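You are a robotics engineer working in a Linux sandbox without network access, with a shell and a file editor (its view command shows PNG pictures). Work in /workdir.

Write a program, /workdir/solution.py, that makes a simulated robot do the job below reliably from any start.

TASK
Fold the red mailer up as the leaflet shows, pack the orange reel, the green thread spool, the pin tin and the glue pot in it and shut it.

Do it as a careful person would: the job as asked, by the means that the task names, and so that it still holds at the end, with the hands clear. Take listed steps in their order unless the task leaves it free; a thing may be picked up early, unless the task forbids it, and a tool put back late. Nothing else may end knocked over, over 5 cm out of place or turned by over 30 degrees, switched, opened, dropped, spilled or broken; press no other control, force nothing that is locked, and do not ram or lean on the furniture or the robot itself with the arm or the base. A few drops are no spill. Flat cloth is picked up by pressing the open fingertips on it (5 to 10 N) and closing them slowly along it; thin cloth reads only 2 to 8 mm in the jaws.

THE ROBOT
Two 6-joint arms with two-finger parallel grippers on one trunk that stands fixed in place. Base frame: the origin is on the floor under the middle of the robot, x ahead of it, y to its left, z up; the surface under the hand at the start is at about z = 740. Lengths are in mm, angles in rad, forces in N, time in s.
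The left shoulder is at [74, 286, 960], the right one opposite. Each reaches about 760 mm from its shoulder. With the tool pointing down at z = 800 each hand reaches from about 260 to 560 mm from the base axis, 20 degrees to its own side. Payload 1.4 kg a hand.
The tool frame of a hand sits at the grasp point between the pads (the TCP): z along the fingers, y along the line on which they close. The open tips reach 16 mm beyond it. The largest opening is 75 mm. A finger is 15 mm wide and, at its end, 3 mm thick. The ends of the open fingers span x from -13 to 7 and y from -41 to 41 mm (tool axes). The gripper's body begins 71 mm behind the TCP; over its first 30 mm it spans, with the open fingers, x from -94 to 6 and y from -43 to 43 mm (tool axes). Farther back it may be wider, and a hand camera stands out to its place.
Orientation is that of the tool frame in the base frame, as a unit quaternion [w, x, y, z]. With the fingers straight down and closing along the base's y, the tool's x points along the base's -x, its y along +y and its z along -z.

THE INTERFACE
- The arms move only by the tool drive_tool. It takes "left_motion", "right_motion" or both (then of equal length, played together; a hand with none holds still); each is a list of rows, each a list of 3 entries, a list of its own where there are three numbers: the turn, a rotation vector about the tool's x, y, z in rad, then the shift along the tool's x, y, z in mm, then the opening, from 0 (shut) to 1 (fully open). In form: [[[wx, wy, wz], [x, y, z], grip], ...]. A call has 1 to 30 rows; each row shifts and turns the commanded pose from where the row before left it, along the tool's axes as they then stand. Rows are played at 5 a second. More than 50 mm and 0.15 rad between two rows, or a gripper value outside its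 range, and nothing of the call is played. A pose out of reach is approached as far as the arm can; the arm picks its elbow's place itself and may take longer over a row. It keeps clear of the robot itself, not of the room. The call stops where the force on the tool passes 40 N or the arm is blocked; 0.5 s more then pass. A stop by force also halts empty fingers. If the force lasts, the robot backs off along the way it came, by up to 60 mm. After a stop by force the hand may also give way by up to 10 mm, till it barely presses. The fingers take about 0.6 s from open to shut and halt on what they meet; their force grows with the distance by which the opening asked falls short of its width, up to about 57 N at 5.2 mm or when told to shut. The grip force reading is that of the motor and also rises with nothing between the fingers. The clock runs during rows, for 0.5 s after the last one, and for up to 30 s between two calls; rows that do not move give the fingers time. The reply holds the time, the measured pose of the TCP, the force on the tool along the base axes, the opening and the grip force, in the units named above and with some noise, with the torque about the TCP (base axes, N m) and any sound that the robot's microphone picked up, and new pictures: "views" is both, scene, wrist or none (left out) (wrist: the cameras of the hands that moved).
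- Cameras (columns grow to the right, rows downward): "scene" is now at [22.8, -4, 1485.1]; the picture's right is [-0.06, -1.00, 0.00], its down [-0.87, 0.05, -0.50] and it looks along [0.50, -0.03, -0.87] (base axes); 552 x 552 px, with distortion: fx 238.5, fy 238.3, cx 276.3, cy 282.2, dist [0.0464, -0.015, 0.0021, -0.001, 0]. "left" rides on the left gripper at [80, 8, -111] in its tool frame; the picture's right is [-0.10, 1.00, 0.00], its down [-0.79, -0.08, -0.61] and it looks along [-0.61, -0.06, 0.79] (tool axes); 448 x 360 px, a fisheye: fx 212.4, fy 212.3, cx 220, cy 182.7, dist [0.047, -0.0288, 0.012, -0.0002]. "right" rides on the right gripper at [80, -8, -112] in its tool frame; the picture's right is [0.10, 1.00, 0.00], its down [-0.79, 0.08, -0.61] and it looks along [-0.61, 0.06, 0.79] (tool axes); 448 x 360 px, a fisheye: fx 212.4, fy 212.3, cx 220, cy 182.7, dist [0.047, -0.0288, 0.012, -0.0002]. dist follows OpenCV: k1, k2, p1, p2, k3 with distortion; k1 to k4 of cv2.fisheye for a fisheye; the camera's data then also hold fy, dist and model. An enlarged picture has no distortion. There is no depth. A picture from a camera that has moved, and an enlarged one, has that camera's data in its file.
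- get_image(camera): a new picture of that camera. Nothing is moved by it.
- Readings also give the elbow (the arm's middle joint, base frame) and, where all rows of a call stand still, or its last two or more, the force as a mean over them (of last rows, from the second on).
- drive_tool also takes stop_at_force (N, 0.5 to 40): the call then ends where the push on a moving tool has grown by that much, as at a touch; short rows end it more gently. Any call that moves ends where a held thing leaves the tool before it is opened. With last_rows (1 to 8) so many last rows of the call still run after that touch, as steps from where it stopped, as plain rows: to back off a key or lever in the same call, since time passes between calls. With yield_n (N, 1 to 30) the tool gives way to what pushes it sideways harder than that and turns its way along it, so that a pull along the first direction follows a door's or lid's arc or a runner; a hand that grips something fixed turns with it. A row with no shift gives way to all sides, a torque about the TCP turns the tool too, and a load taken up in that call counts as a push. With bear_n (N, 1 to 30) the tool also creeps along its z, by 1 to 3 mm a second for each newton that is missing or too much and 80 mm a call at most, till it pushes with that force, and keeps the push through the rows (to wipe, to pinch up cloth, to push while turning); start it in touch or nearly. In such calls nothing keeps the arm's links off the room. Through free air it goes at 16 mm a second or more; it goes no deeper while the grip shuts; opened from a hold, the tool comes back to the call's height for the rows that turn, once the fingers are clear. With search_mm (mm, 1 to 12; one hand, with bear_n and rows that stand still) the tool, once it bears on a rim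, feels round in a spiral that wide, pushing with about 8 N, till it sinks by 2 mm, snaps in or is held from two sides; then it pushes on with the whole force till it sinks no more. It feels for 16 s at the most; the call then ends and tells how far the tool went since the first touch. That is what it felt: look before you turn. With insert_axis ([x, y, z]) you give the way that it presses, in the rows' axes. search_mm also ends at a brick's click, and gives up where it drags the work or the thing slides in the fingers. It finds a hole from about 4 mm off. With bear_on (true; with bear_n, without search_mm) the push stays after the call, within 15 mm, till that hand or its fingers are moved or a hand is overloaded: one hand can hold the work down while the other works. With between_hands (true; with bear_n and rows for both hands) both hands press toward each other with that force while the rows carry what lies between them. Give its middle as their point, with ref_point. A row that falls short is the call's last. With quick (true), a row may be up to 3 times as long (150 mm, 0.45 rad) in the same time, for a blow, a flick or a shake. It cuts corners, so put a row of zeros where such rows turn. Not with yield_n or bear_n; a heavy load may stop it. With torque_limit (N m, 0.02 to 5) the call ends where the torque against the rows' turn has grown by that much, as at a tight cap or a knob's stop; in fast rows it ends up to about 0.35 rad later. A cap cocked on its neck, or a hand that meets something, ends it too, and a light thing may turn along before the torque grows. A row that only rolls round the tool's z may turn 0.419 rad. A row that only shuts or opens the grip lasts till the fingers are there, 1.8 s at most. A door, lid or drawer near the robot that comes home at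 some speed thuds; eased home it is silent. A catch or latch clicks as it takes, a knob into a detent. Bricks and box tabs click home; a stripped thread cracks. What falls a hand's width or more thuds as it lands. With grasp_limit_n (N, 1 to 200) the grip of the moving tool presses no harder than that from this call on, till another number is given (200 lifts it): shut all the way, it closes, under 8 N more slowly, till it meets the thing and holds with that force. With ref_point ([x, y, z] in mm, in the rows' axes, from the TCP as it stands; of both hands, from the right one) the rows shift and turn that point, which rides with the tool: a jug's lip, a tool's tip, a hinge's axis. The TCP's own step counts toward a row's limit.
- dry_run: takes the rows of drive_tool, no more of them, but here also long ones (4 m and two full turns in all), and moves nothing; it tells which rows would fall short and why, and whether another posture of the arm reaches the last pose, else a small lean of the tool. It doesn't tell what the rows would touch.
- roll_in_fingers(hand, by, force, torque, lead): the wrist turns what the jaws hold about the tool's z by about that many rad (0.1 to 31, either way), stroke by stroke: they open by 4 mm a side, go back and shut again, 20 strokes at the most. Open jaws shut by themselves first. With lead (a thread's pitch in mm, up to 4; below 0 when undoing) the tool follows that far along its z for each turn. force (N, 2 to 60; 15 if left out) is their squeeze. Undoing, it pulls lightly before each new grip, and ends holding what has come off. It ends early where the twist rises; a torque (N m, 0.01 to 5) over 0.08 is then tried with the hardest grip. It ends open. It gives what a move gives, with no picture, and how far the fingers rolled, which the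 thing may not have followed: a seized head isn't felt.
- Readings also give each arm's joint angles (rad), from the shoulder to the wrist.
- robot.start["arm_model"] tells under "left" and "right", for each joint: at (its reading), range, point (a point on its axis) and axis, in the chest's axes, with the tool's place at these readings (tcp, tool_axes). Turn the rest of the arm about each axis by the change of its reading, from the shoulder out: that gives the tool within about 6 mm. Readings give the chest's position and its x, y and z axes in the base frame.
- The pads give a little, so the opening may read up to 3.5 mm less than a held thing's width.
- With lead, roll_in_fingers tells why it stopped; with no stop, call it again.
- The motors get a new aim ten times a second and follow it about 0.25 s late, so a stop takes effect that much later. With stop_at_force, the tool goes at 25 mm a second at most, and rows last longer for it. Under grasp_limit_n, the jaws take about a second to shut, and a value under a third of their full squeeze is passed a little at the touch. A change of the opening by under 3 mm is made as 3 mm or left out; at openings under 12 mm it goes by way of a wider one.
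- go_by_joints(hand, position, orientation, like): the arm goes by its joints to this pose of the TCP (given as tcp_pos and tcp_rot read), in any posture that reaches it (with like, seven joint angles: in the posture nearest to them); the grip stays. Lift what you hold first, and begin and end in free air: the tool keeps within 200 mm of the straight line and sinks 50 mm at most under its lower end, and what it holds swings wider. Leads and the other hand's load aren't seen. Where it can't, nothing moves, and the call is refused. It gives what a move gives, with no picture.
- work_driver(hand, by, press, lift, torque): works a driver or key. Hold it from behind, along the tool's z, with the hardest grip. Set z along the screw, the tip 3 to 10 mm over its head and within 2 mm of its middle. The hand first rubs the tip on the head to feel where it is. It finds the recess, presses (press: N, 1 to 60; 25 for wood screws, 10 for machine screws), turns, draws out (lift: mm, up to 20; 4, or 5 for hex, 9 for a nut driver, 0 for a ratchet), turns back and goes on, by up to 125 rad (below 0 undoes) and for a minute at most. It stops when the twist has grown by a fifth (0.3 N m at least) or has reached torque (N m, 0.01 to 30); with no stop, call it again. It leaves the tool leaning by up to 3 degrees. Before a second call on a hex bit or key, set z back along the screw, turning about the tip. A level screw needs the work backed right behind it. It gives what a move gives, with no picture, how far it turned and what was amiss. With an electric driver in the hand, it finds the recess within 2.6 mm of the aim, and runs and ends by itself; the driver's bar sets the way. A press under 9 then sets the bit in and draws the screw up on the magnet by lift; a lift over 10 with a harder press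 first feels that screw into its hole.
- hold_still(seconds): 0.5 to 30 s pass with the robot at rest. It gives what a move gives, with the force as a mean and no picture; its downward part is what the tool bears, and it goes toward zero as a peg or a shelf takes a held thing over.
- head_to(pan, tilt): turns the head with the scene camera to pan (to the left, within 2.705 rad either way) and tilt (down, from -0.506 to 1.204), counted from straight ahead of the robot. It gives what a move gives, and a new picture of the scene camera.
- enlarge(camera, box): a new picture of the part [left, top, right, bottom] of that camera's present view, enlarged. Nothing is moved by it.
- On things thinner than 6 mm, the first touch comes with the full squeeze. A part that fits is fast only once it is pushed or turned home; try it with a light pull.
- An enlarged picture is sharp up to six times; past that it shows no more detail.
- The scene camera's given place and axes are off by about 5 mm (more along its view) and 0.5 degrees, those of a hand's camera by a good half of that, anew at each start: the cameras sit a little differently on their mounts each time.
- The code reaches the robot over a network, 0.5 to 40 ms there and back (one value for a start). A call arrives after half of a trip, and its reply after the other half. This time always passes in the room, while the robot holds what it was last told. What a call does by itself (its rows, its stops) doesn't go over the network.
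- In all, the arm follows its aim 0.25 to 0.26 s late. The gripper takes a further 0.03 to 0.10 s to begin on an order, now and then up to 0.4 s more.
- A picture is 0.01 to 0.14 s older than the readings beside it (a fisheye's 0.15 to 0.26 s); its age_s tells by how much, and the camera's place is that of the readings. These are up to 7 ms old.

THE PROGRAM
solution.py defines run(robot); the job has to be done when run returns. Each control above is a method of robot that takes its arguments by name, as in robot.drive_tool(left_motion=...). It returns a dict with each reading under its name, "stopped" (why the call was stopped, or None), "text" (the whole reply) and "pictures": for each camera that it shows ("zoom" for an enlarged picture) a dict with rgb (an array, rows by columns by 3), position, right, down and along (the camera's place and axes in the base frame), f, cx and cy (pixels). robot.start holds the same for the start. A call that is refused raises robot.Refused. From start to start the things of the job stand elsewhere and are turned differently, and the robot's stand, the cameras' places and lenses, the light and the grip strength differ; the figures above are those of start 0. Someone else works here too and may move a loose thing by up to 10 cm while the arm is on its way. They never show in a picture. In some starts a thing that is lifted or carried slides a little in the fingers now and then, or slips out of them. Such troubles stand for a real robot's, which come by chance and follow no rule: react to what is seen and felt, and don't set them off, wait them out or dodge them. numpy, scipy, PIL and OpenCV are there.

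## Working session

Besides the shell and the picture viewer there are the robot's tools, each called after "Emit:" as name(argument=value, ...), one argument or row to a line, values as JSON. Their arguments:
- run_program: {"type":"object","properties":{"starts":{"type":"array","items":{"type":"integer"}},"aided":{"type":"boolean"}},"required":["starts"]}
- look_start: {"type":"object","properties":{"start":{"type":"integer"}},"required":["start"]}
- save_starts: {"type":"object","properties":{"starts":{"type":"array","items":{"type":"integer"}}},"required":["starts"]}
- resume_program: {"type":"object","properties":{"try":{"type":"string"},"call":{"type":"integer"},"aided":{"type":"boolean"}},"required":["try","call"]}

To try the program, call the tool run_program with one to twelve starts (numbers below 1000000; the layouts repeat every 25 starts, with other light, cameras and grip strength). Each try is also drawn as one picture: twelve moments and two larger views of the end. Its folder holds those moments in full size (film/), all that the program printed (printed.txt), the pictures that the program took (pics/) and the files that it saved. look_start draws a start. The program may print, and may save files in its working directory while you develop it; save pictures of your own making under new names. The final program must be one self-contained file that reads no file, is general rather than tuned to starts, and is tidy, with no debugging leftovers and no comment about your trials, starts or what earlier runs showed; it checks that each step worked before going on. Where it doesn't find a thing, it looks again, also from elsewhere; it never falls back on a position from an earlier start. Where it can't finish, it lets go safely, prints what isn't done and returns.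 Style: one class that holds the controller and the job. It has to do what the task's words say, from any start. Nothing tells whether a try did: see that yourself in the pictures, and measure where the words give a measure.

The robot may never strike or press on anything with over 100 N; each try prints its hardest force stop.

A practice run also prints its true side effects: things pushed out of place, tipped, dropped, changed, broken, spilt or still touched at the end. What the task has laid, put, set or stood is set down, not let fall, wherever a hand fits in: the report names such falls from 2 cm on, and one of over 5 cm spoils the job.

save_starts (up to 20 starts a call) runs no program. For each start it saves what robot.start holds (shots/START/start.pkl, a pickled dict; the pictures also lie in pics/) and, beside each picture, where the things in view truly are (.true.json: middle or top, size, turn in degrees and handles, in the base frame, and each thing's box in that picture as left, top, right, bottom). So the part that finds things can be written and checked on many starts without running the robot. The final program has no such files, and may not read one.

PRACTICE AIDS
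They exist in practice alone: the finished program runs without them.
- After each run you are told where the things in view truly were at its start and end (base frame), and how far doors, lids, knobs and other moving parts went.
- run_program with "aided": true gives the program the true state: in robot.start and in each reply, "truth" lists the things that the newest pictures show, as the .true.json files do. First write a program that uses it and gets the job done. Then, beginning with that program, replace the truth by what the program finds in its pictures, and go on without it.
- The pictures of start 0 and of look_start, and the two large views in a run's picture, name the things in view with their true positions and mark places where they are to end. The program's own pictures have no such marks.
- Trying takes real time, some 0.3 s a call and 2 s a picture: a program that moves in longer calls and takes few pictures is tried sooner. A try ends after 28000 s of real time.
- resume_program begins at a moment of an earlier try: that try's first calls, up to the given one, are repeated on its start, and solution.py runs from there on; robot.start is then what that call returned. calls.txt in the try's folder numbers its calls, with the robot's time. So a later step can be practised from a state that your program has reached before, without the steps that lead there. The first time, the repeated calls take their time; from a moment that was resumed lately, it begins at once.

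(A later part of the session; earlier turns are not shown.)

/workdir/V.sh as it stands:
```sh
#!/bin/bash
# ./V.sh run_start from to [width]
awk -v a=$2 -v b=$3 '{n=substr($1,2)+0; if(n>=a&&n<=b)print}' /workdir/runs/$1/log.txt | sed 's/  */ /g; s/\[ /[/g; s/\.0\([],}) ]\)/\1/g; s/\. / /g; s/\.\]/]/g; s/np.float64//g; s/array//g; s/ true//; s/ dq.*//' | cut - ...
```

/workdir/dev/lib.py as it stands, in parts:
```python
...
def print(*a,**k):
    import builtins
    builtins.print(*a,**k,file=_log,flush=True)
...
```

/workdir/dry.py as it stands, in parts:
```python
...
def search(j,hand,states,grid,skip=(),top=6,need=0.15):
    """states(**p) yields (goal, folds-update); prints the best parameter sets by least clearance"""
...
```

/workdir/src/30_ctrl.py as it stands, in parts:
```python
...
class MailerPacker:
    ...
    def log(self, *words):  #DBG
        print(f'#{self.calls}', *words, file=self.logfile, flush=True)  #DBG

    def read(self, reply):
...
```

```bash
cd /workdir && ./V.sh 086_start112 430 520 260; echo; ./V.sh 086_start113 360 400 260; echo;  ./V.sh 086_start122 425 446 260; echo; ./V.sh 086_start205 345 362 260; grep -n "^449\|^448\|^447\|^446" runs/086_start112/calls.txt | cut -c1-300
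```

```text
#430 hold r [38.1 2.6 0.5] e [2.1 -7.4 -2.5] F [3.6 -2.8 26 ] w 0.0
#431 survey [409.2 10.8 -88.5] {} 204 0.89 0.041 | [409, 11] -89 t0 riw=90 row=90 rfre=90 rbe=90 rwt=89 frw=90 bw=88 lefre=90
#439 pry 13 55.6| [409, 11] -89 t0 leiw=3 riw=90 row=90 lewt=3 rfre=90 rbe=90 rwt=89 frw=90 bw=88 leow=3 l [-213.2 3.6 14.5] e [0.6 3.6 0.9] F [-11 1 -4.7] w 25.5
#440 pry 29 55.8| [409, 11] -89 t0 leiw=14 riw=90 row=90 rfre=90 rbe=90 lewt=14 rwt=89 frw=90 bw=88 l [-207.8 3.7 29.1] e [1.5 3.7 2.5] F [-9.5 0.7 -1.3] w 25.2
#441 pry 52 51.0| [409, 11] -89 t0 leiw=23 riw=90 row=90 lewt=22 rfre=90 rbe=90 rwt=89 frw=90 bw=88 leow=5 l [-190.4 2.5 42.2] e [10.3 2.5 2.7] F [-4.8 -0.1 -2.7] w 24.8
#443 | [409, 11] -89 t0 riw=90 leiw=7 row=90 rfre=90 rbe=90 rwt=89 frw=90 bw=88 lewt=6
#444 follow [0.2 0.1 -0.4] lead [0 0 0] | [409, 11] -89 t0 riw=90 row=90 rfre=90 rbe=90 rwt=89 leiw=7 frw=90 bw=88 lewt=6
#445 follow [-0.9 -0.5 0.1] lead [-0.1 -0 0.2] | [409, 12] -89 t0 riw=90 row=90 leiw=7 rfre=90 rbe=90 rwt=89 frw=90 bw=88 lewt=6
#446 follow [-1.2 0.3 0.2] lead [0.3 0.2 0.2] | [409, 12] -89 t0 riw=90 leiw=7 row=90 rfre=90 rbe=90 rwt=89 frw=90 bw=88 lewt=6
#447 follow [-6.2 1.3 -3.3] lead [0.9 0.1 0.1] | [409, 12] -89 t0 leiw=8 riw=90 row=90 rfre=90 rbe=90 lewt=7 rwt=89 frw=90 bw=88
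#448 follow [-27.6 2.5 -9.2] lead [4.1 -0.6 1.7] | [409, 11] -89 t0 leiw=9 riw=90 row=90 rfre=90 rbe=90 lewt=6 rwt=89 frw=90 bw=88
#449 !! stopped in row 4 (right hand): the force on the tool passed its limit at 40 N (the readings are from after the stop); the commanded pose is now the measured one
#449 == SETBACK stopped in row 4 (right hand): the force on the tool passed its limit at 40 N (the readings are from after the stop); the commanded pose is now the measured one
#450 == | [413, 2] -91 t0 leiw=10 riw=90 row=90 frw=90 rfre=90 bw=88 lewt=9 rbe=90 rwt=89 leow=3
#461 choose 3 [38824, 41511, 44335, 45512] | [412, 2] -90 t0 leiw=8 lewt=8
#462 survey [412.4 1.2 -90.1] {('outer', -1): -1, ('top', -1): -1, ('inner', -1): 24} 255 0.92 0.033 | [412, 2] -90 t0 leiw=8 lewt=8
#462 == failed | [412, 2] -90 t0 leiw=8 lewt=8
#463 survey [412.6 1 -90 ] {'back': 88} 266 0.94 0.031 | [412, 2] -90 t0 leiw=8 lewt=8
#466 survey [412.6 1.4 -90.1] {} 206 0.94 0.044 | [412, 2] -90 t0 rwt=89 frw=90 rfre=90 riw=90 row=90 rbe=90 bw=88 tfl=18
#469 hold r [38.8 2.4 1 ] e [2.8 -7.6 -2 ] F [2.9 -2 26.2] w 0.0
#470 survey [412.6 1.5 -90 ] {} 210 0.93 0.042 | [412, 2] -90 t0 riw=90 row=90 rfre=90 rbe=90 rwt=89 frw=90 bw=88 lefre=90
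#477 pry 27 47.3| [413, 2] -90 t0 leiw=18 riw=90 lewt=16 row=90 rfre=90 rbe=90 rwt=89 frw=90 bw=88 l [-201.2 3.2 23.2] e [12.5 3.2 9.6] F [-9.3 -0.8 -0.5] w 24.1
#485 pry 27 47.6| [413, 2] -90 t0 leiw=18 riw=90 lewt=16 row=90 rfre=90 rbe=90 rwt=89 frw=90 bw=88 l [-201.6 2.5 23.4] e [12.2 2.5 9.7] F [-9 -0.5 -1.5] w 24.1
#493 pry 26 47.6| [413, 2] -90 t0 leiw=18 riw=90 lewt=16 row=90 rfre=90 rbe=90 rwt=89 frw=90 bw=88 l [-201.7 3 23.1] e [12.1 3 9.4] F [-8.9 -0.6 -0.3] w 24.1
#501 pry 26 47.6| [413, 2] -90 t0 leiw=18 riw=90 lewt=16 row=90 rfre=90 rbe=90 rwt=89 frw=90 bw=89 l [-201.7 2.3 23 ] e [12 2.3 9.4] F [-8.8 -0.1 -0.8] w 24.1
#509 pry 26 47.7| [413, 2] -90 t0 leiw=18 riw=90 lewt=16 row=90 rfre=90 rbe=90 rwt=89 frw=90 bw=89 l [-201.9 2.3 23 ] e [11.9 2.3 9.4] F [-9.2 -0.1 -0.4] w 24.1
#517 pry 26 47.9| [413, 2] -90 t0 leiw=18 riw=90 lewt=15 row=90 rfre=90 rbe=90 rwt=89 frw=90 bw=89 l [-202.2 2.8 22.6] e [11.6 2.8 9 ] F [-9.6 -0.8 -1.2] w 24.1
#518 == SETBACK the edge of the card cannot be lifted
#519 == | [413, 2] -90 t0 leiw=8 riw=90 row=90 rfre=90 rbe=90 rwt=89 frw=90 bw=89 lewt=8

#364 back| [405, 0] -90 t0 lefre=89 lebe=86 frw=82 bw=90 rbe=85 r [99.3 65 99.7] e [-3.3 0.5 -2.4] F [-0.3 10.6 -1.7] w 0.0
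#365 back| [405, 0] -90 t0 lefre=89 lebe=86 frw=82 bw=90 r [198.3 2.1 97.6] e [-1.7 2.1 -2.4] F [1.1 6.6 -1.1] w 0.0
#368 front| [405, 0] -90 t0 rfre=90 lefre=89 frw=92 lebe=86 bw=90 rbe=85 r [59.9 -57 45.4] e [-5.1 1 0.4] F [3.1 -11.5 3.5] w 0.0
#369 front| [405, 0] -90 t0 lefre=89 frw=90 lebe=86 bw=90 rfre=90 r [126.8 -92.3 69.1] e [-3.2 2.7 -0.9] F [-3.9 2.5 -3.3] w 0.0
#376 pry 14 56.0| [405, 0] -90 t0 riw=7 rwt=7 lefre=89 frw=90 lebe=86 bw=90 rbe=85 r [213.4 5.9 15.1] e [-0.4 5.9 1.5] F [11.7 0.1 -1.8] w 25.1
#377 pry 30 56.2| [406, 0] -90 t0 riw=16 lefre=89 rwt=14 frw=90 lebe=86 bw=90 rbe=85 rfre=90 r [207.5 4.9 30.5] e [-1.6 4.9 3.5] F [10.2 0.3 0 ] w 24.8
#378 pry 52 56.7| [406, 0] -90 t0 riw=38 lefre=89 frw=90 lebe=86 bw=90 rwt=14 rbe=85 rfre=90 r [193.6 5.4 47 ] e [-6.1 5.4 6.5] F [6.7 -1.2 0.3] w 24.4
#380 | [406, 0] -90 t0 riw=14 lefre=89 frw=90 lebe=86 bw=90
#381 follow [-3.2 0.3 -2.9] lead [0 0 0] | [406, 0] -90 t0 lefre=89 riw=14 frw=90 lebe=86 bw=90
#382 follow [-0.4 5.6 1.4] lead [1.6 -0.1 1.5] | [406, 0] -90 t0 riw=14 lefre=89 frw=90 lebe=86 bw=90
#383 follow [-2.6 -1.3 -0.9] lead [1.8 -3 0.8] | [406, 0] -90 t0 riw=14 lefre=89 frw=90 lebe=86 bw=90
#384 follow [6.9 0.7 -2.9] lead [3.1 -2.3 1.2] | [406, 0] -90 t0 riw=15 lefre=89 frw=90 lebe=86 bw=90
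#385 follow [27.6 3.4 -10.3] lead [-0.3 -2.7 2.7] | [406, 0] -90 t0 riw=16 lefre=89 frw=90 lebe=86 bw=90
#386 !! stopped in row 3 (left hand): the force on the tool passed its limit at 40 N (the readings are from after the stop); the commanded pose is now the measured one
#386 == SETBACK stopped in row 3 (left hand): the force on the tool passed its limit at 40 N (the readings are from after the stop); the commanded pose is now the measured one
#387 == | [409, 5] -88 t0 riw=18 frw=90 lefre=89 rwt=2 bw=89 lebe=86 row=3
#398 choose 3 [35443, 37763, 40058, 41832] | [407, 8] -89 t0 riw=16
#399 survey [408.7 8.3 -89.3] {('outer', 1): -1, ('top', 1): 11, ('inner', 1): 8} 205 0.97 0.138 | [407, 8] -89 t0 riw=16
#399 == failed | [407, 8] -89 t0 riw=16
#400 survey [408.6 8.3 -89.3] {'back': 89} 286 0.95 0.033 | [407, 8] -89 t0 riw=16

#425 hold r [36.6 0.6 0.9] e [0.6 -9.4 -2.1] F [2.3 -3.5 26.4] w 0
#426 survey [413.5 -1.9 -89 ] {} 211 0.93 0.031 | [412, -1] -89 t0 riw=91 row=90 rbe=90 rfre=90 rwt=89 bw=89 frw=90 lefre=88
#434 pry 15 54.3| [413, 0] -89 t0 leiw=7 riw=91 row=90 lewt=7 rbe=90 rfre=90 rwt=89 bw=89 frw=90 l [-211.4 3 16.4] e [2.4 3 2.8] F [-9.8 -0.8 -3.4] w 25.1
#435 pry 33 55.5| [413, 0] -89 t0 leiw=13 riw=91 row=90 rbe=90 lewt=14 rfre=90 rwt=89 bw=89 frw=90 leow=4 l [-205.4 3.1 32.5] e [2.9 3.1 3.9] F [-6.9 0 -2.7] w 24.8
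#436 pry 52 58.0| [413, 0] -89 t0 leiw=15 riw=91 row=90 rbe=90 rfre=90 rwt=89 lewt=28 bw=89 frw=90 leow=5 l [-195 2.8 47.4] e [2.6 2.8 4.9] F [-5.7 0.6 -2.1] w 24.6
#438 | [413, 0] -89 t0 riw=91 row=90 rbe=90 rfre=90 rwt=89 bw=89 frw=90 lewt=9
#439 follow [-0.3 -1.8 -1.2] lead [0 0 0] | [413, 0] -89 t0 riw=91 row=90 rbe=90 rfre=90 rwt=89 bw=89 frw=90 lewt=9
#440 follow [-2.3 5.1 2.8] lead [0.1 0.9 0.6] | [413, 0] -89 t0 riw=91 row=90 rbe=90 rfre=90 rwt=89 bw=89 frw=90 lewt=9
#441 follow [0.7 -3.3 -0.8] lead [1.3 -1.7 -0.8] | [413, 0] -89 t0 riw=91 row=90 rbe=90 rfre=90 rwt=89 bw=89 frw=90 lewt=9
#442 follow [-10 -3.8 -4.7] lead [0.9 -0 -0.4] | [413, 0] -89 t0 riw=91 row=90 rbe=90 rfre=90 rwt=89 bw=89 frw=90 lewt=9
#443 follow [-29.4 -0.6 -10.8] lead [5.9 1.9 2 ] | [414, -1] -89 t0 riw=91 row=90 rbe=90 rfre=90 rwt=89 bw=89 lewt=10 frw=90
#444 !! stopped in row 5 (right hand): the force on the tool passed its limit at 40 N (the readings are from after the stop); the commanded pose is now the measured one
#444 == SETBACK stopped in row 5 (right hand): the force on the tool passed its limit at 40 N (the readings are from after the stop); the commanded pose is now the measured one
#445 == | [418, -11] -91 t0 riw=91 row=90 frw=90 bw=89 rfre=90 rbe=90 rwt=89 lewt=11

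#345 front| [409, 1] -90 t0 lefre=90 frw=91 lebe=86 bw=90 rfre=88 rbe=86 r [128.3 -94.8 70.9] e [-1.7 0.2 0.9] F [-3.8 4 -2.5] w 0.0
#352 pry 17 55.6| [410, 1] -90 t0 riw=9 rwt=8 lefre=90 frw=91 lebe=86 bw=90 rbe=86 r [212.1 4.6 18.3] e [-1.6 4.6 4.6] F [11.3 0.8 -2 ] w 24.8
#353 pry 35 58.0| [410, 1] -90 t0 riw=14 lefre=90 rwt=14 frw=91 lebe=86 bw=90 row=3 rbe=86 r [206.6 4.4 35.1] e [-0.9 4.4 5.1] F [7.9 0.8 -2.9] w 24.6
#354 pry 53 59.2| [410, 1] -90 t0 riw=15 lefre=90 frw=91 lebe=86 bw=90 rwt=32 rbe=86 rfre=88 r [194.7 4.6 49.2] e [-1.9 4.6 5.7] F [4.7 1 -2 ] w 24.4
#356 | [410, 1] -90 t0 lefre=90 frw=91 lebe=86 bw=90 rwt=11
#357 follow [0 -1.3 -0.8] lead [0 0 0] | [410, 1] -90 t0 lefre=90 frw=91 lebe=86 bw=90 rwt=11 rfre=88
#358 follow [2.4 3.7 0.6] lead [-0 0.7 0.4] | [410, 1] -90 t0 lefre=90 frw=91 lebe=86 bw=90 rwt=11
#359 follow [-0.5 -2.9 -1.2] lead [-1.2 -1.2 0.1] | [410, 1] -90 t0 lefre=90 frw=91 lebe=86 bw=90 rwt=11
#360 follow [11.1 -5 -3.3] lead [-1 0.3 0.7] | [410, 1] -90 t0 lefre=90 frw=91 lebe=86 bw=90 rwt=11
#361 !! stopped in row 5 (left hand): the force on the tool passed its limit at 40 N (the readings are from after the stop); the commanded pose is now the measured one
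#361 == SETBACK stopped in row 5 (left hand): the force on the tool passed its limit at 40 N (the readings are from after the stop); the commanded pose is now the measured one
#362 == | [412, 10] -89 t0 frw=91 bw=89 lefre=90 lebe=86 rwt=11 rfre=88
446:446 788.6 s drive_tool
447:447 789.9 s drive_tool
448:448 791.5 s drive_tool
449:449 792.8 s drive_tool
```

```bash
cd /workdir && cat src/50_blank*
```

```text
    # ---------------------------------------------------------------- placing the hands

    def reaching(self, hand, point, least_tilt, **options):
        """A waypoint with the hand leaning away from its shoulder, no more than its reach calls for."""
        heading = np.degrees(np.arctan2(point[1] - 300 * SIDE[hand], point[0] - 60))
        for tilt in range(least_tilt, 56, 2):
            goal = stop(point, pointing(heading, tilt), **options)
            if self.posture(hand, goal)[1] > 0.1:
                break
        return goal

    @staticmethod
    def altered(goal, shift=(0, 0, 0), **changes):
        return stop(**{**vars(goal), 'point': goal.point + shift, 'push': (0, 0, 0), **changes})

    def drawn_back(self, goal, by):
        return self.altered(goal, [0, 0, 25] - by * goal.tool[:, 2])

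    def land(self, over=100, check=True, **goals):
        """Bring hands down on their goals, fingers first, gently, and let them push as the goals ask."""
        self.swing(rest=0, **{hand: self.drawn_back(goal, over) for hand, goal in goals.items()})
        self.move(15, rest=0, **{hand: self.altered(goal, (0, 0, 12)) for hand, goal in goals.items()})
        if check:
            self.make_sure()
        self.move(4, **{hand: [self.altered(goal), goal] for hand, goal in goals.items()})

    def rise(self, *hands, by=100):
        """Ease off and draw hands back, up and out of the work."""
        self.move(10, rest=0, **{hand: self.altered(self.arms[hand].goal, (0, 0, 6)) for hand in hands})
        self.move(22, rest=0, **{hand: self.drawn_back(self.arms[hand].goal, by) for hand in hands})

    def stand_back(self, *hands):
        self.swing(**{hand: self.parked(hand) for hand in hands or HANDS})

    def aside(self, hand, goal):
        """A waypoint level with a goal, but out at the hand's own side of the mailer."""
        return self.altered(goal, (0, SIDE[hand] * max(0, 230 + SIDE[hand] * (self.pose[1] - goal.point[1])), 0))

    def withdraw(self, hand):
        """Take a hand out of the box and stand back with it."""
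        self.rise(hand, by=80)
        self.move(rest=0, **{hand: self.aside(hand, self.arms[hand].goal)})
        self.stand_back(hand)

    def retreat(self):
        """After a setback: set down what is held, let go and stand back with both hands."""
        for hand in HANDS * 3:
            arm = self.arms[hand]
            try:
                if self.load and self.load.hand == hand:
                    self.put_back()
                if np.linalg.norm(self.fingertip(hand) - self.parked(hand).point) > 30:
                    if arm.width > 1:
                        self.grip(hand, OPEN)
                    self.withdraw(hand)
            except Setback:
                self.log('!! in retreat')  #DBG
                continue

    def where(self, hand, tag=''):  #DBG
        a = self.arms[hand]; B = spin(self.pose[2]).T; p = self.fingertip(hand, a.goal.finger)  #DBG
        self.log(tag, hand[0], B @ (p - self.at([0, 0, 0])), 'e', B @ (p - a.goal.point), 'F', B @ a.force, 'w', a.width, *(['dq', np.round(1000 * (a.q - a.asked)).astype(int)] if np.linalg.norm(p - a.goal.point) > 9 else []))  #DBG

    def checkpoint(self, name):  #DBG
        state = {k: v for k, v in vars(self).items() if k not in ('robot', 'logfile', 'view', 'reply', 'trace')}  #DBG
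        state['head'] = SimpleNamespace(**{**vars(self.head), 'rgb': np.zeros((len(self.head.rgb), 1, 1), 'u1')})  #DBG
        pickle.dump(state, open(f'ck_{name}.pkl', 'wb'))  #DBG

    def restore(self):  #DBG
        import base64, zlib  #DBG
        vars(self).update(pickle.loads(zlib.decompress(base64.b64decode(STATE)))); self.read(self.robot.start); [setattr(a, 'adrift', False) for a in self.arms.values() if not hasattr(a, 'adrift')]  #DBG

    def peek(self, tag=''):  #DBG
        self.close_up(np.vstack(corners(self.pose, self.folds)), 10); self.log(tag, self.told())  #DBG

    # ---------------------------------------------------------------- sliding the flat blank

    def rub(self, press=3.0, **ways):
        """Slide fingertips over the table through goals, aiming further each time by what they fell short."""
        leads = {hand: np.zeros(3) for hand in ways}
        for goals in zip(*ways.values()):
            aims = {}
            for hand, goal in zip(ways, goals):
                way = (goal.point - self.fingertip(hand, goal.finger)) * [1, 1, 0]
                aims[hand] = self.altered(goal, leads[hand], push=0.8 * press * way / (np.linalg.norm(way) + 3) - [0, 0, press])
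            self.move(10, **aims)
            for hand, goal in zip(ways, goals):
                lead = leads[hand] + 0.6 * (goal.point - self.fingertip(hand, goal.finger)) * [1, 1, 0]
                leads[hand] = lead / max(1, np.linalg.norm(lead) / 30)

    def caging(self, cage, poses):
        """The hands' waypoints in a cage's notches, for as many of the blank's poses as suit the arms, and their ease."""
        ways, ease = {hand: [] for hand in HANDS}, 1.0
        seats = cage[:, 0] + 4 * (cage[::-1, 0] - cage[:, 0]) / np.linalg.norm(cage[0, 0] - cage[1, 0])
        for pose in poses:
            goals = [self.reaching(hand, on_table(pose, seat), 10, opening=0) for hand, seat in zip(HANDS, seats)]
            margin = min(min(self.posture(hand, goal)[1], -goal.tool[2, 2] - 0.7,
                             (goal.point[0] - self.table_edge) / 250) for hand, goal in zip(HANDS, goals))
            if margin < 0.1 or goals[0].point[1] - goals[1].point[1] < 165:
                break
            ease = min(ease, margin, (goals[0].point[1] - goals[1].point[1]) / 1000)
            for hand, goal in zip(HANDS, goals):
                ways[hand].append(goal)
        return ways, ease

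    def slide_blank(self):
        """Slide and turn the flat blank to where it is creased, in strokes, caged between a fingertip of each hand."""
        failed, used, planned = [], None, self.pose
        for stroke in range(7):
            self.survey()
            if not off_by(self.pose, LID_RIGHT, np.multiply((16, 22, 5), 1 + stroke / 6)):
                return
            if off_by(self.pose, planned, (10, 10, 4)):
                failed.append(used)
            poses = slide_way(self.pose, LID_RIGHT)
            plans = [self.caging(cage, poses) for cage in CAGES]
            used = np.argmax([max(len(ways['left']) - 1, 0) / 9 ** failed.count(number) + ease / 1000
                              for number, (ways, ease) in enumerate(plans)])
            cage, (ways, ease) = CAGES[used], plans[used]
            count = len(ways['left'])
            self.log('cage', cage[:, 0, :2].tolist(), count, len(poses), ease, poses[count - 1])  #DBG
            if count < 2:
                break
            self.land(**{hand: self.altered(ways[hand][0], on_table(poses[0], notch[1]) - ways[hand][0].point, push=(0, 0, -3))
                         for hand, notch in zip(HANDS, cage)})
            self.rub(**{hand: way + 2 * way[-1:] for hand, way in ways.items()})
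            self.pose = planned = poses[count - 1]
            self.peek()  #DBG
            self.move(6, rest=0, **{hand: self.altered(ways[hand][-1], self.at(notch[1]) - ways[hand][-1].point)
                                    for hand, notch in zip(HANDS, cage)})
            self.rise(*HANDS)
            self.stand_back()
        raise Setback('the blank does not come into place')
```

```bash
cd /workdir && cat pry.py; python3 pry.py 086 | cut -c1-330; python3 - <<'E'
import glob,re
for f in sorted(glob.glob('runs/086_start*/log.txt')):
    L=open(f).read().split('\n')
    for i,l in enumerate(L):
        if 'follow' in l and 'follow' not in L[i-1] and ' up ' not in L[i-1] and 'choose' not in L[i-1]:
            out=[]
            for m in L[i:i+10]:
                if 'follow' not in m: break
                e=[float(x) for x in re.search(r'follow \[([^\]]*)\]',m).group(1).split()]
                out.append((m,e))
            s='r' if any(' r [' in x for x in L[i-2:i]) else 'le'
            def g(m,k):
                r=re.search(r' %s%s=(-?\d+)'%(s,k),m); return int(r.group(1)) if r else 0
            print(f[9:17],s,' '.join('%d/%d/%d(%.0f,%.0f)'%(g(m,'ow'),g(m,'wt'),g(m,'iw'),e[0]*(1 if s=='r' else -1),e[2]) for m,e in out[2:]))
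E
```

```text
import re,glob,sys
for d in sorted(sum([glob.glob(f'/workdir/runs/{a}*') for a in sys.argv[1:]],[])):
    last=-9; line=''
    for l in open(d+'/log.txt'):
        m=re.match(r'#(\d+) pry (-?\d+) ([\d.]+)',l)
        if not m: continue
        st={k:int(v) for k,v in re.findall(r'(\w+)=(-?\d+)',l)}
        h=re.search(r' ([lr]) \[\s*(\S+)\s+(\S+)',l); x,y=float(h[2]),float(h[3])
        if abs(x)>100: k='r' if x>0 else 'le'; t=f"{st.get(k+'ow',0)+st.get(k+'wt',0)+st.get(k+'iw',0)}"; kind='side'
        elif y>100: t=f"{st.get('tfl',0)+st.get('li',0)}"; kind='flap'
        else: t=f"{st.get('frw',0)}"; kind='front'
        F=[float(v) for v in re.search(r'F \[(.*?)\]',l)[1].split()]
        if int(m[1])!=last+1:
            if line: print(line)
            line=f"{d[14:].replace('_start','.')} #{m[1]} {kind} "
        line+=f"{m[2]}/{float(m[3]):.0f}({t},{max(abs(F[0]),abs(F[1])):.0f}N) "; last=int(m[1])
    if line: print(line)
086.103 #151 flap 11/49(11,16N) 23/50(22,14N) 34/50(34,13N) 45/50(45,12N) 
086.103 #172 front 10/54(9,14N) 17/55(16,14N) 102/49(2,1N) 
086.103 #182 front 11/54(13,13N) 22/54(23,15N) 31/55(32,14N) 45/53(46,10N) 
086.103 #373 side 14/55(14,10N) 31/55(30,10N) 49/57(48,5N) 67/58(67,5N) 
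086.104 #157 flap 12/50(12,16N) 26/50(26,16N) 42/50(42,14N) 
086.104 #177 front 11/55(10,16N) 21/55(19,14N) 31/56(30,15N) 40/56(39,12N) 
086.104 #368 side 16/56(16,11N) 32/57(30,7N) 50/58(48,6N) 
086.108 #152 flap 10/52(11,16N) 24/52(25,14N) 35/52(37,14N) 48/52(51,11N) 
086.108 #173 front 11/54(10,15N) 20/55(18,15N) 25/55(23,14N) 99/50(5,2N) 
086.108 #184 front 15/53(17,14N) 27/54(29,9N) 42/54(44,9N) 
086.108 #374 side 18/55(18,11N) 38/56(37,8N) 55/58(52,6N) 
086.108 #457 side 15/56(16,10N) 30/57(28,8N) 46/60(42,5N) 62/58(58,4N) 
086.112 #139 flap 12/51(14,18N) 28/50(29,14N) 44/51(46,9N) 
086.112 #159 front 11/54(9,15N) 19/55(17,15N) 98/42(3,2N) 
086.112 #169 front 13/54(13,14N) 21/54(21,14N) 29/54(29,14N) 37/55(37,12N) 48/54(49,10N) 
086.112 #361 side 18/55(19,10N) 35/56(34,6N) 53/58(51,5N) 
086.112 #439 side 13/56(9,11N) 29/56(28,10N) 52/51(50,5N) 
086.112 #477 side 27/47(34,9N) 
086.112 #485 side 27/48(34,9N) 
086.112 #493 side 26/48(34,9N) 
086.112 #501 side 26/48(34,9N) 
086.112 #509 side 26/48(34,9N) 
086.112 #517 side 26/48(33,10N) 
086.112 #545 side 25/48(33,10N) 
086.112 #553 side 27/47(35,9N) 
086.112 #561 side 29/47(37,9N) 
086.112 #569 side 28/47(36,10N) 
086.112 #577 side 26/48(34,10N) 
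086.112 #585 side 29/48(37,8N) 
086.112 #613 side 27/49(34,9N) 53/50(53,4N) 
086.113 #138 flap 11/50(12,16N) 22/50(22,15N) 119/39(4,3N) 
086.113 #148 flap 14/49(19,15N) 26/49(30,14N) 41/48(45,11N) 
086.113 #168 front 12/54(12,14N) 108/56(0,0N) 
086.113 #177 front 13/54(13,15N) 109/56(0,1N) 
086.113 #186 front 14/54(14,16N) 28/54(28,13N) 43/54(43,12N) 
086.113 #376 side 14/56(14,12N) 30/56(30,10N) 52/57(52,7N) 
086.113 #426 side 37/45(46,7N) 
086.113 #434 side 37/44(47,9N) 
086.113 #442 side 40/44(49,9N) 
086.113 #450 side 45/43(53,7N) 
086.113 #458 side 69/34(64,2N) 
086.113 #466 side 69/35(64,2N) 
086.113 #506 side 66/37(63,3N) 
086.113 #514 side 70/35(66,3N) 
086.113 #522 side 71/35(67,3N) 
086.113 #530 side 73/36(68,3N) 
086.113 #538 side 71/35(66,2N) 
086.113 #546 side 71/34(66,3N) 
086.113 #587 side 37/46(45,8N) 
086.113 #595 side 46/42(55,7N) 
086.113 #603 side 48/43(56,7N) 
086.113 #611 side 47/42(56,7N) 
086.113 #619 side 51/42(56,4N) 
086.113 #627 side 70/34(66,3N) 
086.122 #120 flap 10/50(11,16N) 19/51(20,15N) 110/36(4,1N) 
086.122 #130 flap 14/49(19,14N) 29/48(33,14N) 43/48(47,8N) 
086.122 #150 front 12/55(11,14N) 24/55(22,13N) 101/48(5,2N) 
086.122 #160 front 17/53(20,13N) 35/54(39,9N) 54/54(57,5N) 
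086.122 #350 side 15/55(14,11N) 34/57(29,7N) 44/60(38,6N) 57/58(54,4N) 
086.122 #434 side 15/54(14,10N) 33/56(31,7N) 52/58(48,6N) 
086.122 #472 side 22/48(31,7N) 45/50(47,4N) 69/54(65,3N) 
086.200 #159 flap 10/51(11,18N) 24/51(25,15N) 36/51(37,13N) 51/51(52,12N) 
086.200 #180 front 12/56(12,15N) 23/56(22,15N) 101/51(6,1N) 
086.200 #190 front 19/54(24,15N) 36/54(40,8N) 54/54(58,6N) 
086.200 #380 side 14/55(14,11N) 31/55(30,11N) 51/56(50,7N) 
086.200 #463 side 14/56(14,9N) 28/56(29,10N) 45/54(48,5N) 63/54(65,2N) 
086.201 #161 flap 10/48(8,15N) 119/36(0,0N) 
086.201 #170 flap 9/48(8,16N) 17/48(14,15N) 24/49(21,14N) 111/35(4,1N) 
086.201 #181 flap 13/48(14,15N) 27/47(27,14N) 44/47(45,12N) 
086.201 #201 front 12/55(12,15N) 109/52(0,1N) 
086.201 #210 front 11/55(11,15N) 108/51(0,1N) 
086.201 #219 front 11/56(11,15N) 57/36(2,1N) 
086.201 #228 front 13/55(15,15N) 22/55(24,15N) 35/55(36,13N) 69/45(71,4N) 
086.201 #440 side 16/54(14,10N) 34/57(28,7N) 46/60(39,6N) 59/59(54,5N) 
086.201 #526 side 14/56(14,10N) 30/56(30,10N) 47/57(48,7N) 77/56(17,2N) 
086.202 #168 flap 11/49(10,15N) 120/34(0,2N) 
086.202 #177 flap 11/49(12,15N) 20/49(21,15N) 29/50(29,13N) 53/42(58,7N) 
086.202 #188 flap 62/14(66,7N) 
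086.202 #196 flap 63/14(66,6N) 
086.202 #204 flap 61/12(66,6N) 
086.202 #212 flap 62/13(66,6N) 
086.202 #237 front 14/54(13,15N) 110/53(0,1N) 
086.202 #246 front 14/54(12,14N) 110/54(0,2N) 
086.202 #255 front 13/54(12,15N) 109/55(0,1N) 
086.202 #264 front 10/55(10,14N) 106/51(0,0N) 
086.202 #273 front 13/54(12,16N) 102/44(2,2N) 
086.202 #282 front 14/54(15,14N) 25/54(26,15N) 36/54(37,13N) 51/53(52,10N) 
086.202 #473 side 17/56(16,10N) 66/40(0,0N) 
086.202 #482 side 17/56(18,11N) 34/59(31,7N) 48/61(43,5N) 64/59(60,5N) 
086.202 #584 side 14/55(11,10N) 30/55(28,8N) 50/52(48,4N) 
086.202 #622 side 24/47(32,8N) 
086.202 #630 side 23/48(31,9N) 
086.202 #638 side 25/48(33,8N) 
086.202 #646 side 25/47(33,8N) 
086.202 #654 side 22/49(30,7N) 46/51(46,4N) 67/53(64,3N) 
086.205 #139 flap 11/50(11,15N) 22/49(21,14N) 31/50(31,13N) 41/51(41,12N) 
086.205 #161 front 13/55(11,15N) 25/55(22,14N) 38/56(36,13N) 52/57(50,11N) 
086.205 #352 side 17/56(17,11N) 35/58(31,8N) 53/59(47,5N) 
086.205 #401 side 23/50(29,9N) 47/50(47,4N) 69/54(65,3N) 
086.205 #476 side 15/55(16,10N) 31/58(29,7N) 45/61(40,5N) 61/57(58,3N) 
086.206 #169 flap 10/50(9,16N) 19/50(18,15N) 109/38(3,1N) 
086.206 #179 flap 13/50(15,16N) 22/51(24,16N) 36/51(38,13N) 69/40(73,5N) 
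086.206 #200 front 13/54(12,16N) 41/42(4,4N) 
086.206 #209 front 18/53(20,14N) 40/54(41,8N) 
086.206 #398 side 15/56(14,11N) 30/58(28,8N) 44/60(38,6N) 59/59(56,5N) 
086.206 #482 side 19/54(20,10N) 38/56(37,6N) 57/55(50,4N) 
086.206 #520 side 32/46(39,8N) 
086.206 #528 side 35/46(42,8N) 
086.206 #536 side 34/46(41,9N) 
086.206 #544 side 37/46(43,8N) 
086.206 #552 side 39/44(45,7N) 
086.206 #560 side 37/45(44,8N) 
086.206 #588 side 40/46(45,8N) 
086.206 #596 side 39/47(44,7N) 
086.206 #604 side 40/45(46,8N) 
086.206 #612 side 41/45(47,7N) 
086.206 #620 side 40/45(46,7N) 
086.206 #628 side 40/45(46,7N) 
086.206 #656 side 40/44(45,6N) 
086.206 #664 side 40/44(45,6N) 
086.206 #672 side 66/42(95,4N) 
086.206 #680 side 54/31(83,2N) 
086.206 #688 side 55/32(83,2N) 
086.206 #696 side 55/32(83,2N) 
086.224 #156 flap 8/50(8,17N) 14/51(15,16N) 24/51(24,14N) 30/51(30,14N) 39/51(40,12N) 
086.224 #178 front 14/55(13,15N) 26/55(25,14N) 36/56(35,13N) 48/57(47,13N) 
086.224 #369 side 12/54(12,11N) 27/56(26,10N) 43/57(41,6N) 59/57(58,4N) 
086.224 #445 side 18/56(18,10N) 38/58(36,7N) 57/58(54,5N) 
start103 r 0/0/23(1,0) 0/0/25(1,-1) 4/7/42(-0,2) 15/9/42(7,-2) 48/4/26(-0,3) 66/3/25(-2,0) 80/3/25(-1,1) 90/5/29(-4,3)
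start104 r 0/11/0(-0,-1) 0/11/0(11,-4) 0/11/0(32,-10) 13/53/19(-8,15) 13/84/18(-11,4) 18/93/15(-9,3) 9/100/15(-5,1) 2/97/13(-3,-0)
start108 r 0/12/4(0,1) 0/12/4(6,-2) 2/31/15(3,6) 19/33/13(2,2) 46/19/6(-0,-1) 67/18/6(-4,0) 80/18/6(-2,-0) 90/20/6(-3,0)
start108 le 0/15/0(1,-2) 0/17/0(4,-2) 0/36/11(4,7) 20/38/8(2,3) 44/23/2(0,-1) 65/22/0(-3,0) 82/22/0(-4,-2) 90/28/2(-4,2)
start112 r 0/12/2(0,-1) 0/13/4(6,-2) 0/14/5(28,-9) 33/28/6(-10,8) 52/22/5(-8,3) 66/22/5(-6,2) 79/24/5(-5,2) 88/24/5(-8,8)
start112 le 0/6/7(1,0) 0/7/8(6,-3) 0/6/9(28,-9)
start112 le 0/8/9(2,0) 0/9/10(4,-2) 4/22/23(2,3) 18/24/22(3,0) 43/13/11(1,-2) 64/13/11(-2,-0) 79/13/11(-2,4) 90/13/11(-3,2)
start113 r 0/0/14(-3,-1) 0/0/15(7,-3) 0/0/16(28,-10)
start113 le 0/0/0(0,-1) 0/0/0(0,-0) 0/0/0(0,0)
start113 le 0/0/0(1,-0) 0/0/0(0,-2) 0/0/0(0,-0)
start113 le 0/0/0(-0,-2) 0/0/0(-0,-0) 0/0/0(1,-1)
start122 r 0/13/0(-1,1) 0/13/0(6,-3) 2/32/11(4,7) 18/37/11(2,2) 42/21/4(1,-3) 64/20/3(-4,-0) 80/20/3(-4,-0) 90/23/3(-5,2)
start122 le 0/9/0(-1,-1) 0/9/0(10,-5) 0/10/0(29,-11)
start122 le 0/19/0(-0,-0) 0/21/0(2,-2) 3/38/9(1,4) 15/42/8(4,-1) 45/25/2(-1,-0) 66/24/2(-3,-0) 79/24/2(-2,4) 89/24/2(-1,1)
start200 r 0/0/14(-1,-1) 0/0/14(8,-4) 0/0/14(30,-10) 30/7/32(-8,8) 53/3/22(-10,5) 68/3/22(-8,1) 80/3/22(-5,2) 90/3/22(-6,5)
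start200 le 0/4/20(-0,1) 0/6/22(1,-0) 4/12/36(1,2) 16/13/36(6,-2) 48/7/22(-1,1) 66/7/22(-1,-2) 81/7/22(-3,4) 90/9/26(-6,6)
start201 r 0/14/0(-0,0) 0/15/2(5,-3) 6/31/10(0,2) 15/38/12(3,1) 43/22/4(1,1) 63/22/4(-2,2) 79/22/4(-3,2) 90/22/4(-4,1)
start201 le 0/-2/19(-0,0) 0/0/21(4,-3) 3/10/42(-1,3) 18/10/37(5,0) 48/3/22(-0,2) 67/3/22(-2,2) 81/3/22(-1,-0) 90/6/26(-3,3)
start202 r 0/17/0(3,1) 0/17/0(4,-2) 0/37/8(4,6) 17/40/8(2,2) 44/24/2(-0,-0) 66/24/0(-4,0) 80/23/0(-2,-0) 90/23/0(-4,0)
start202 le 0/6/5(0,-1) 0/6/6(9,-4) 0/6/6(29,-10)
start202 le 0/13/8(3,1) 0/13/9(3,-1) 5/26/18(2,3) 16/31/18(4,-1) 45/19/10(1,2) 64/17/10(-2,-0) 79/17/10(-1,0) 90/17/10(-3,1)
start205 r 0/11/0(-0,-1) 0/11/0(11,-3)
start205 le 0/0/0(-0,-1) 0/0/0(-0,-0) 0/0/0(0,-1)
start205 r 0/21/0(1,-0) 0/21/0(1,-1) 4/37/7(1,4) 13/44/8(4,-1) 40/27/2(3,-2) 65/25/0(-3,-0) 78/25/0(-3,5) 88/27/2(-3,3)
start205 le 0/18/0(-0,-0) 0/19/0(4,-2) 2/37/9(1,3) 15/42/9(4,0) 43/26/2(1,1) 63/24/0(-1,0) 80/24/0(-3,1) 90/26/2(-5,4)
start206 r 0/16/0(1,0) 0/17/0(5,-3) 6/33/8(3,0) 19/37/8(2,2) 44/22/2(0,-1) 65/21/2(-2,0) 80/21/2(-2,4) 90/21/2(-3,2)
start206 le 0/7/0(1,0) 0/6/0(13,-5) 0/6/0(32,-11)
start224 r 0/0/18(-1,-0) 0/3/20(2,-1) 4/11/36(1,3) 16/13/37(6,-2) 47/5/20(-1,0) 65/5/20(-1,-0) 81/5/20(-2,0) 90/7/24(-4,6)
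start224 le 0/13/3(1,-0) 0/16/5(4,-2) 5/32/13(1,4) 16/36/13(4,-0) 45/22/6(1,1) 66/21/6(-2,1) 80/20/6(-2,0) 90/20/6(-3,2)
```

```bash
cd /workdir && python3 pry.py 07 08 > /tmp/pry_all.txt; python3 - <<'E'
import re
first=[];rest=[]
for l in open('/tmp/pry_all.txt'):
    it=[tuple(map(int,x)) for x in re.findall(r'(-?\d+)/(\d+)\((-?\d+),(\d+)N\)',l)]
    if not it: continue
    k=l.split()[2]
    if it[0][0]>20 or it[0][0]-it[0][2]>6: first.append((k,it[0]))
    for a,b in zip(it,it[1:]):
        slip=b[0]-b[2]>20
        if (slip and b[0]<95) or (not slip and (b[1]<a[1]-4 or b[0]>a[0]+22)): rest.append((k,a,b,'SLIP' if slip else ''))
print(sorted(set(first),key=lambda x:x[1][0]-x[1][2])[-25:])
for r in sorted(rest,key=lambda r:r[3]): print(r)
E
```

```text
[('flap', (58, 16, 69, 7)), ('flap', (63, 18, 71, 7)), ('front', (73, 32, 72, 5)), ('front', (73, 31, 72, 5)), ('flap', (125, 36, 4, 2)), ('flap', (125, 36, 4, 1)), ('flap', (127, 37, 4, 0)), ('flap', (129, 36, 4, 1)), ('flap', (129, 37, 4, 0)), ('flap', (130, 35, 4, 1)), ('flap', (130, 34, 3, 2)), ('flap', (131, 36, 4, 1)), ('flap', (131, 33, 3, 1)), ('flap', (131, 34, 3, 1)), ('flap', (132, 33, 3, 1))]
('flap', (16, 50, 20, 16), (63, 38, 68, 6), '')
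('front', (19, 52, 23, 15), (74, 43, 74, 5), '')
('flap', (30, 49, 31, 16), (71, 40, 73, 6), '')
('front', (20, 51, 22, 15), (47, 48, 49, 8), '')
('front', (33, 53, 34, 13), (68, 44, 69, 4), '')
('flap', (31, 48, 34, 13), (68, 37, 71, 7), '')
('front', (35, 52, 36, 12), (77, 44, 76, 6), '')
('front', (38, 56, 39, 9), (61, 56, 61, 6), '')
('side', (16, 56, 18, 11), (42, 50, 43, 5), '')
('side', (18, 53, 20, 10), (43, 49, 46, 5), '')
('flap', (27, 49, 30, 15), (73, 37, 76, 6), '')
('flap', (11, 50, 12, 15), (37, 37, 4, 5), 'SLIP')
('front', (15, 55, 13, 15), (90, 52, 3, 1), 'SLIP')Traceback (most recent call last):
  File "/workdir/pry.py", line 4, in <module>
    for l in open(d+'/log.txt'):
             ~~~~^^^^^^^^^^^^^^
FileNotFoundError: [Errno 2] No such file or directory: '/workdir/runs/077_start20/log.txt'
```

```bash
cd /workdir && ./V.sh 086_start103 372 392 250
```

```text
#373 pry 14 55.4| [414, -1] -90 t0 riw=7 rwt=7 lebe=86 lefre=89 bw=89 frw=91 rbe=85 r [212.7 1.2 15.7] e [-1.1 1.2 2.1] F [10.1 -0.2 -3.2] w 25.0
#374 pry 31 55.2| [414, -1] -90 t0 riw=15 lebe=86 lefre=89 rwt=15 bw=89 frw=91 rbe=85 rfre=89 r [206.2 1.2 30.6] e [-2.5 1.2 2.9] F [9.9 -0.6 -1.2] w 24.7
#375 pry 49 56.8| [414, -1] -90 t0 riw=33 lebe=86 lefre=89 bw=89 rwt=15 frw=91 rbe=85 rfre=89 r [196.1 1.1 45 ] e [-3 1.1 4 ] F [5.3 -0 -2.1] w 24.4
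#376 pry 67 57.6| [414, -1] -90 t0 riw=53 lebe=86 lefre=89 bw=89 frw=91 rwt=14 rbe=85 rfre=89 r [181.4 0.7 55 ] e [-3.7 0.7 3.5] F [4.7 -0.3 -1.9] w 24.2
#378 | [414, -1] -90 t0 riw=23 lebe=86 lefre=89 bw=89 frw=91
#379 follow [0.3 -2.8 -1.4] lead [0 0 0] | [414, -1] -90 t0 lebe=86 lefre=89 bw=89 riw=23 frw=91
#380 follow [0.6 0.1 1 ] lead [-0.2 1.4 0.7] | [414, -1] -90 t0 lebe=86 riw=23 lefre=89 bw=89 frw=91
#381 follow [0.8 0.6 0.4] lead [-0.5 1.4 0.2] | [414, -1] -90 t0 riw=23 lebe=86 lefre=89 bw=89 frw=91
#382 follow [0.6 -0.4 -1 ] lead [-0.9 1.1 0 ] | [414, -1] -90 t0 riw=25 lebe=86 lefre=89 bw=89 frw=91
#383 follow [-0.5 2.9 2.3] lead [-1.2 1.3 0.5] | [414, -1] -90 t0 riw=42 rwt=7 lebe=86 lefre=89 bw=89 row=4 frw=91 rfre=89 rbe=85
#384 follow [6.9 5.2 -1.5] lead [-0.9 -0.2 -0.6] | [414, -1] -90 t0 riw=42 rwt=9 lebe=86 lefre=89 row=15 bw=89 frw=91 rfre=89 rbe=85
#385 follow [-0.1 3.9 3 ] lead [-4.4 -2.8 0.2] | [414, -1] -90 t0 riw=26 rwt=4 row=48 lebe=86 lefre=89 bw=88 frw=91 rfre=89 rbe=85
#386 follow [-2.4 -0.8 0 ] lead [-4.4 -4.7 -1.3] | [414, -1] -90 t0 rwt=3 riw=25 row=66 lebe=86 lefre=89 rfre=89 bw=88 frw=91 rbe=87
#387 follow [-1.2 -3.1 0.6] lead [-3.2 -4.3 -1.3] | [414, -1] -90 t0 rwt=3 riw=25 row=80 rfre=89 lebe=86 lefre=89 bw=88 frw=91 rbe=88
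#388 follow [-3.6 -0.4 3.4] lead [-2.6 -2.7 -1.6] | [414, -1] -90 t0 rwt=5 row=90 rfre=90 riw=29 lebe=86 lefre=89 rbe=90 bw=88 frw=91
#388 up r [93.5 -5.4 76.3] e [-1 2.4 5.1] F [2.9 -4.5 5.2] w 65.8
#389 choose 1 [14653, 19154] | [414, -1] -90 t0 rwt=5 row=90 rfre=90 riw=29 lebe=86 lefre=89 rbe=90 bw=88 frw=91
#390 follow [-6.6 1.1 8.5] lead [-0.8 -2.6 -3.3] | [414, -1] -90 t0 rwt=9 row=90 rfre=90 riw=36 lebe=86 lefre=89 rbe=90 bw=88 frw=91
#391 follow [-6.7 0.7 7.3] lead [2.5 -3.1 -7.6] | [414, -1] -90 t0 rwt=13 row=90 rfre=90 riw=44 rbe=90 lebe=86 lefre=89 bw=88 frw=91
#392 follow [-2.7 1.2 3.8] lead [5.9 -3.5 -11.2] | [414, -1] -90 t0 rwt=17 row=90 rfre=90 riw=51 rbe=90 lebe=86 lefre=89 bw=88 frw=91
```

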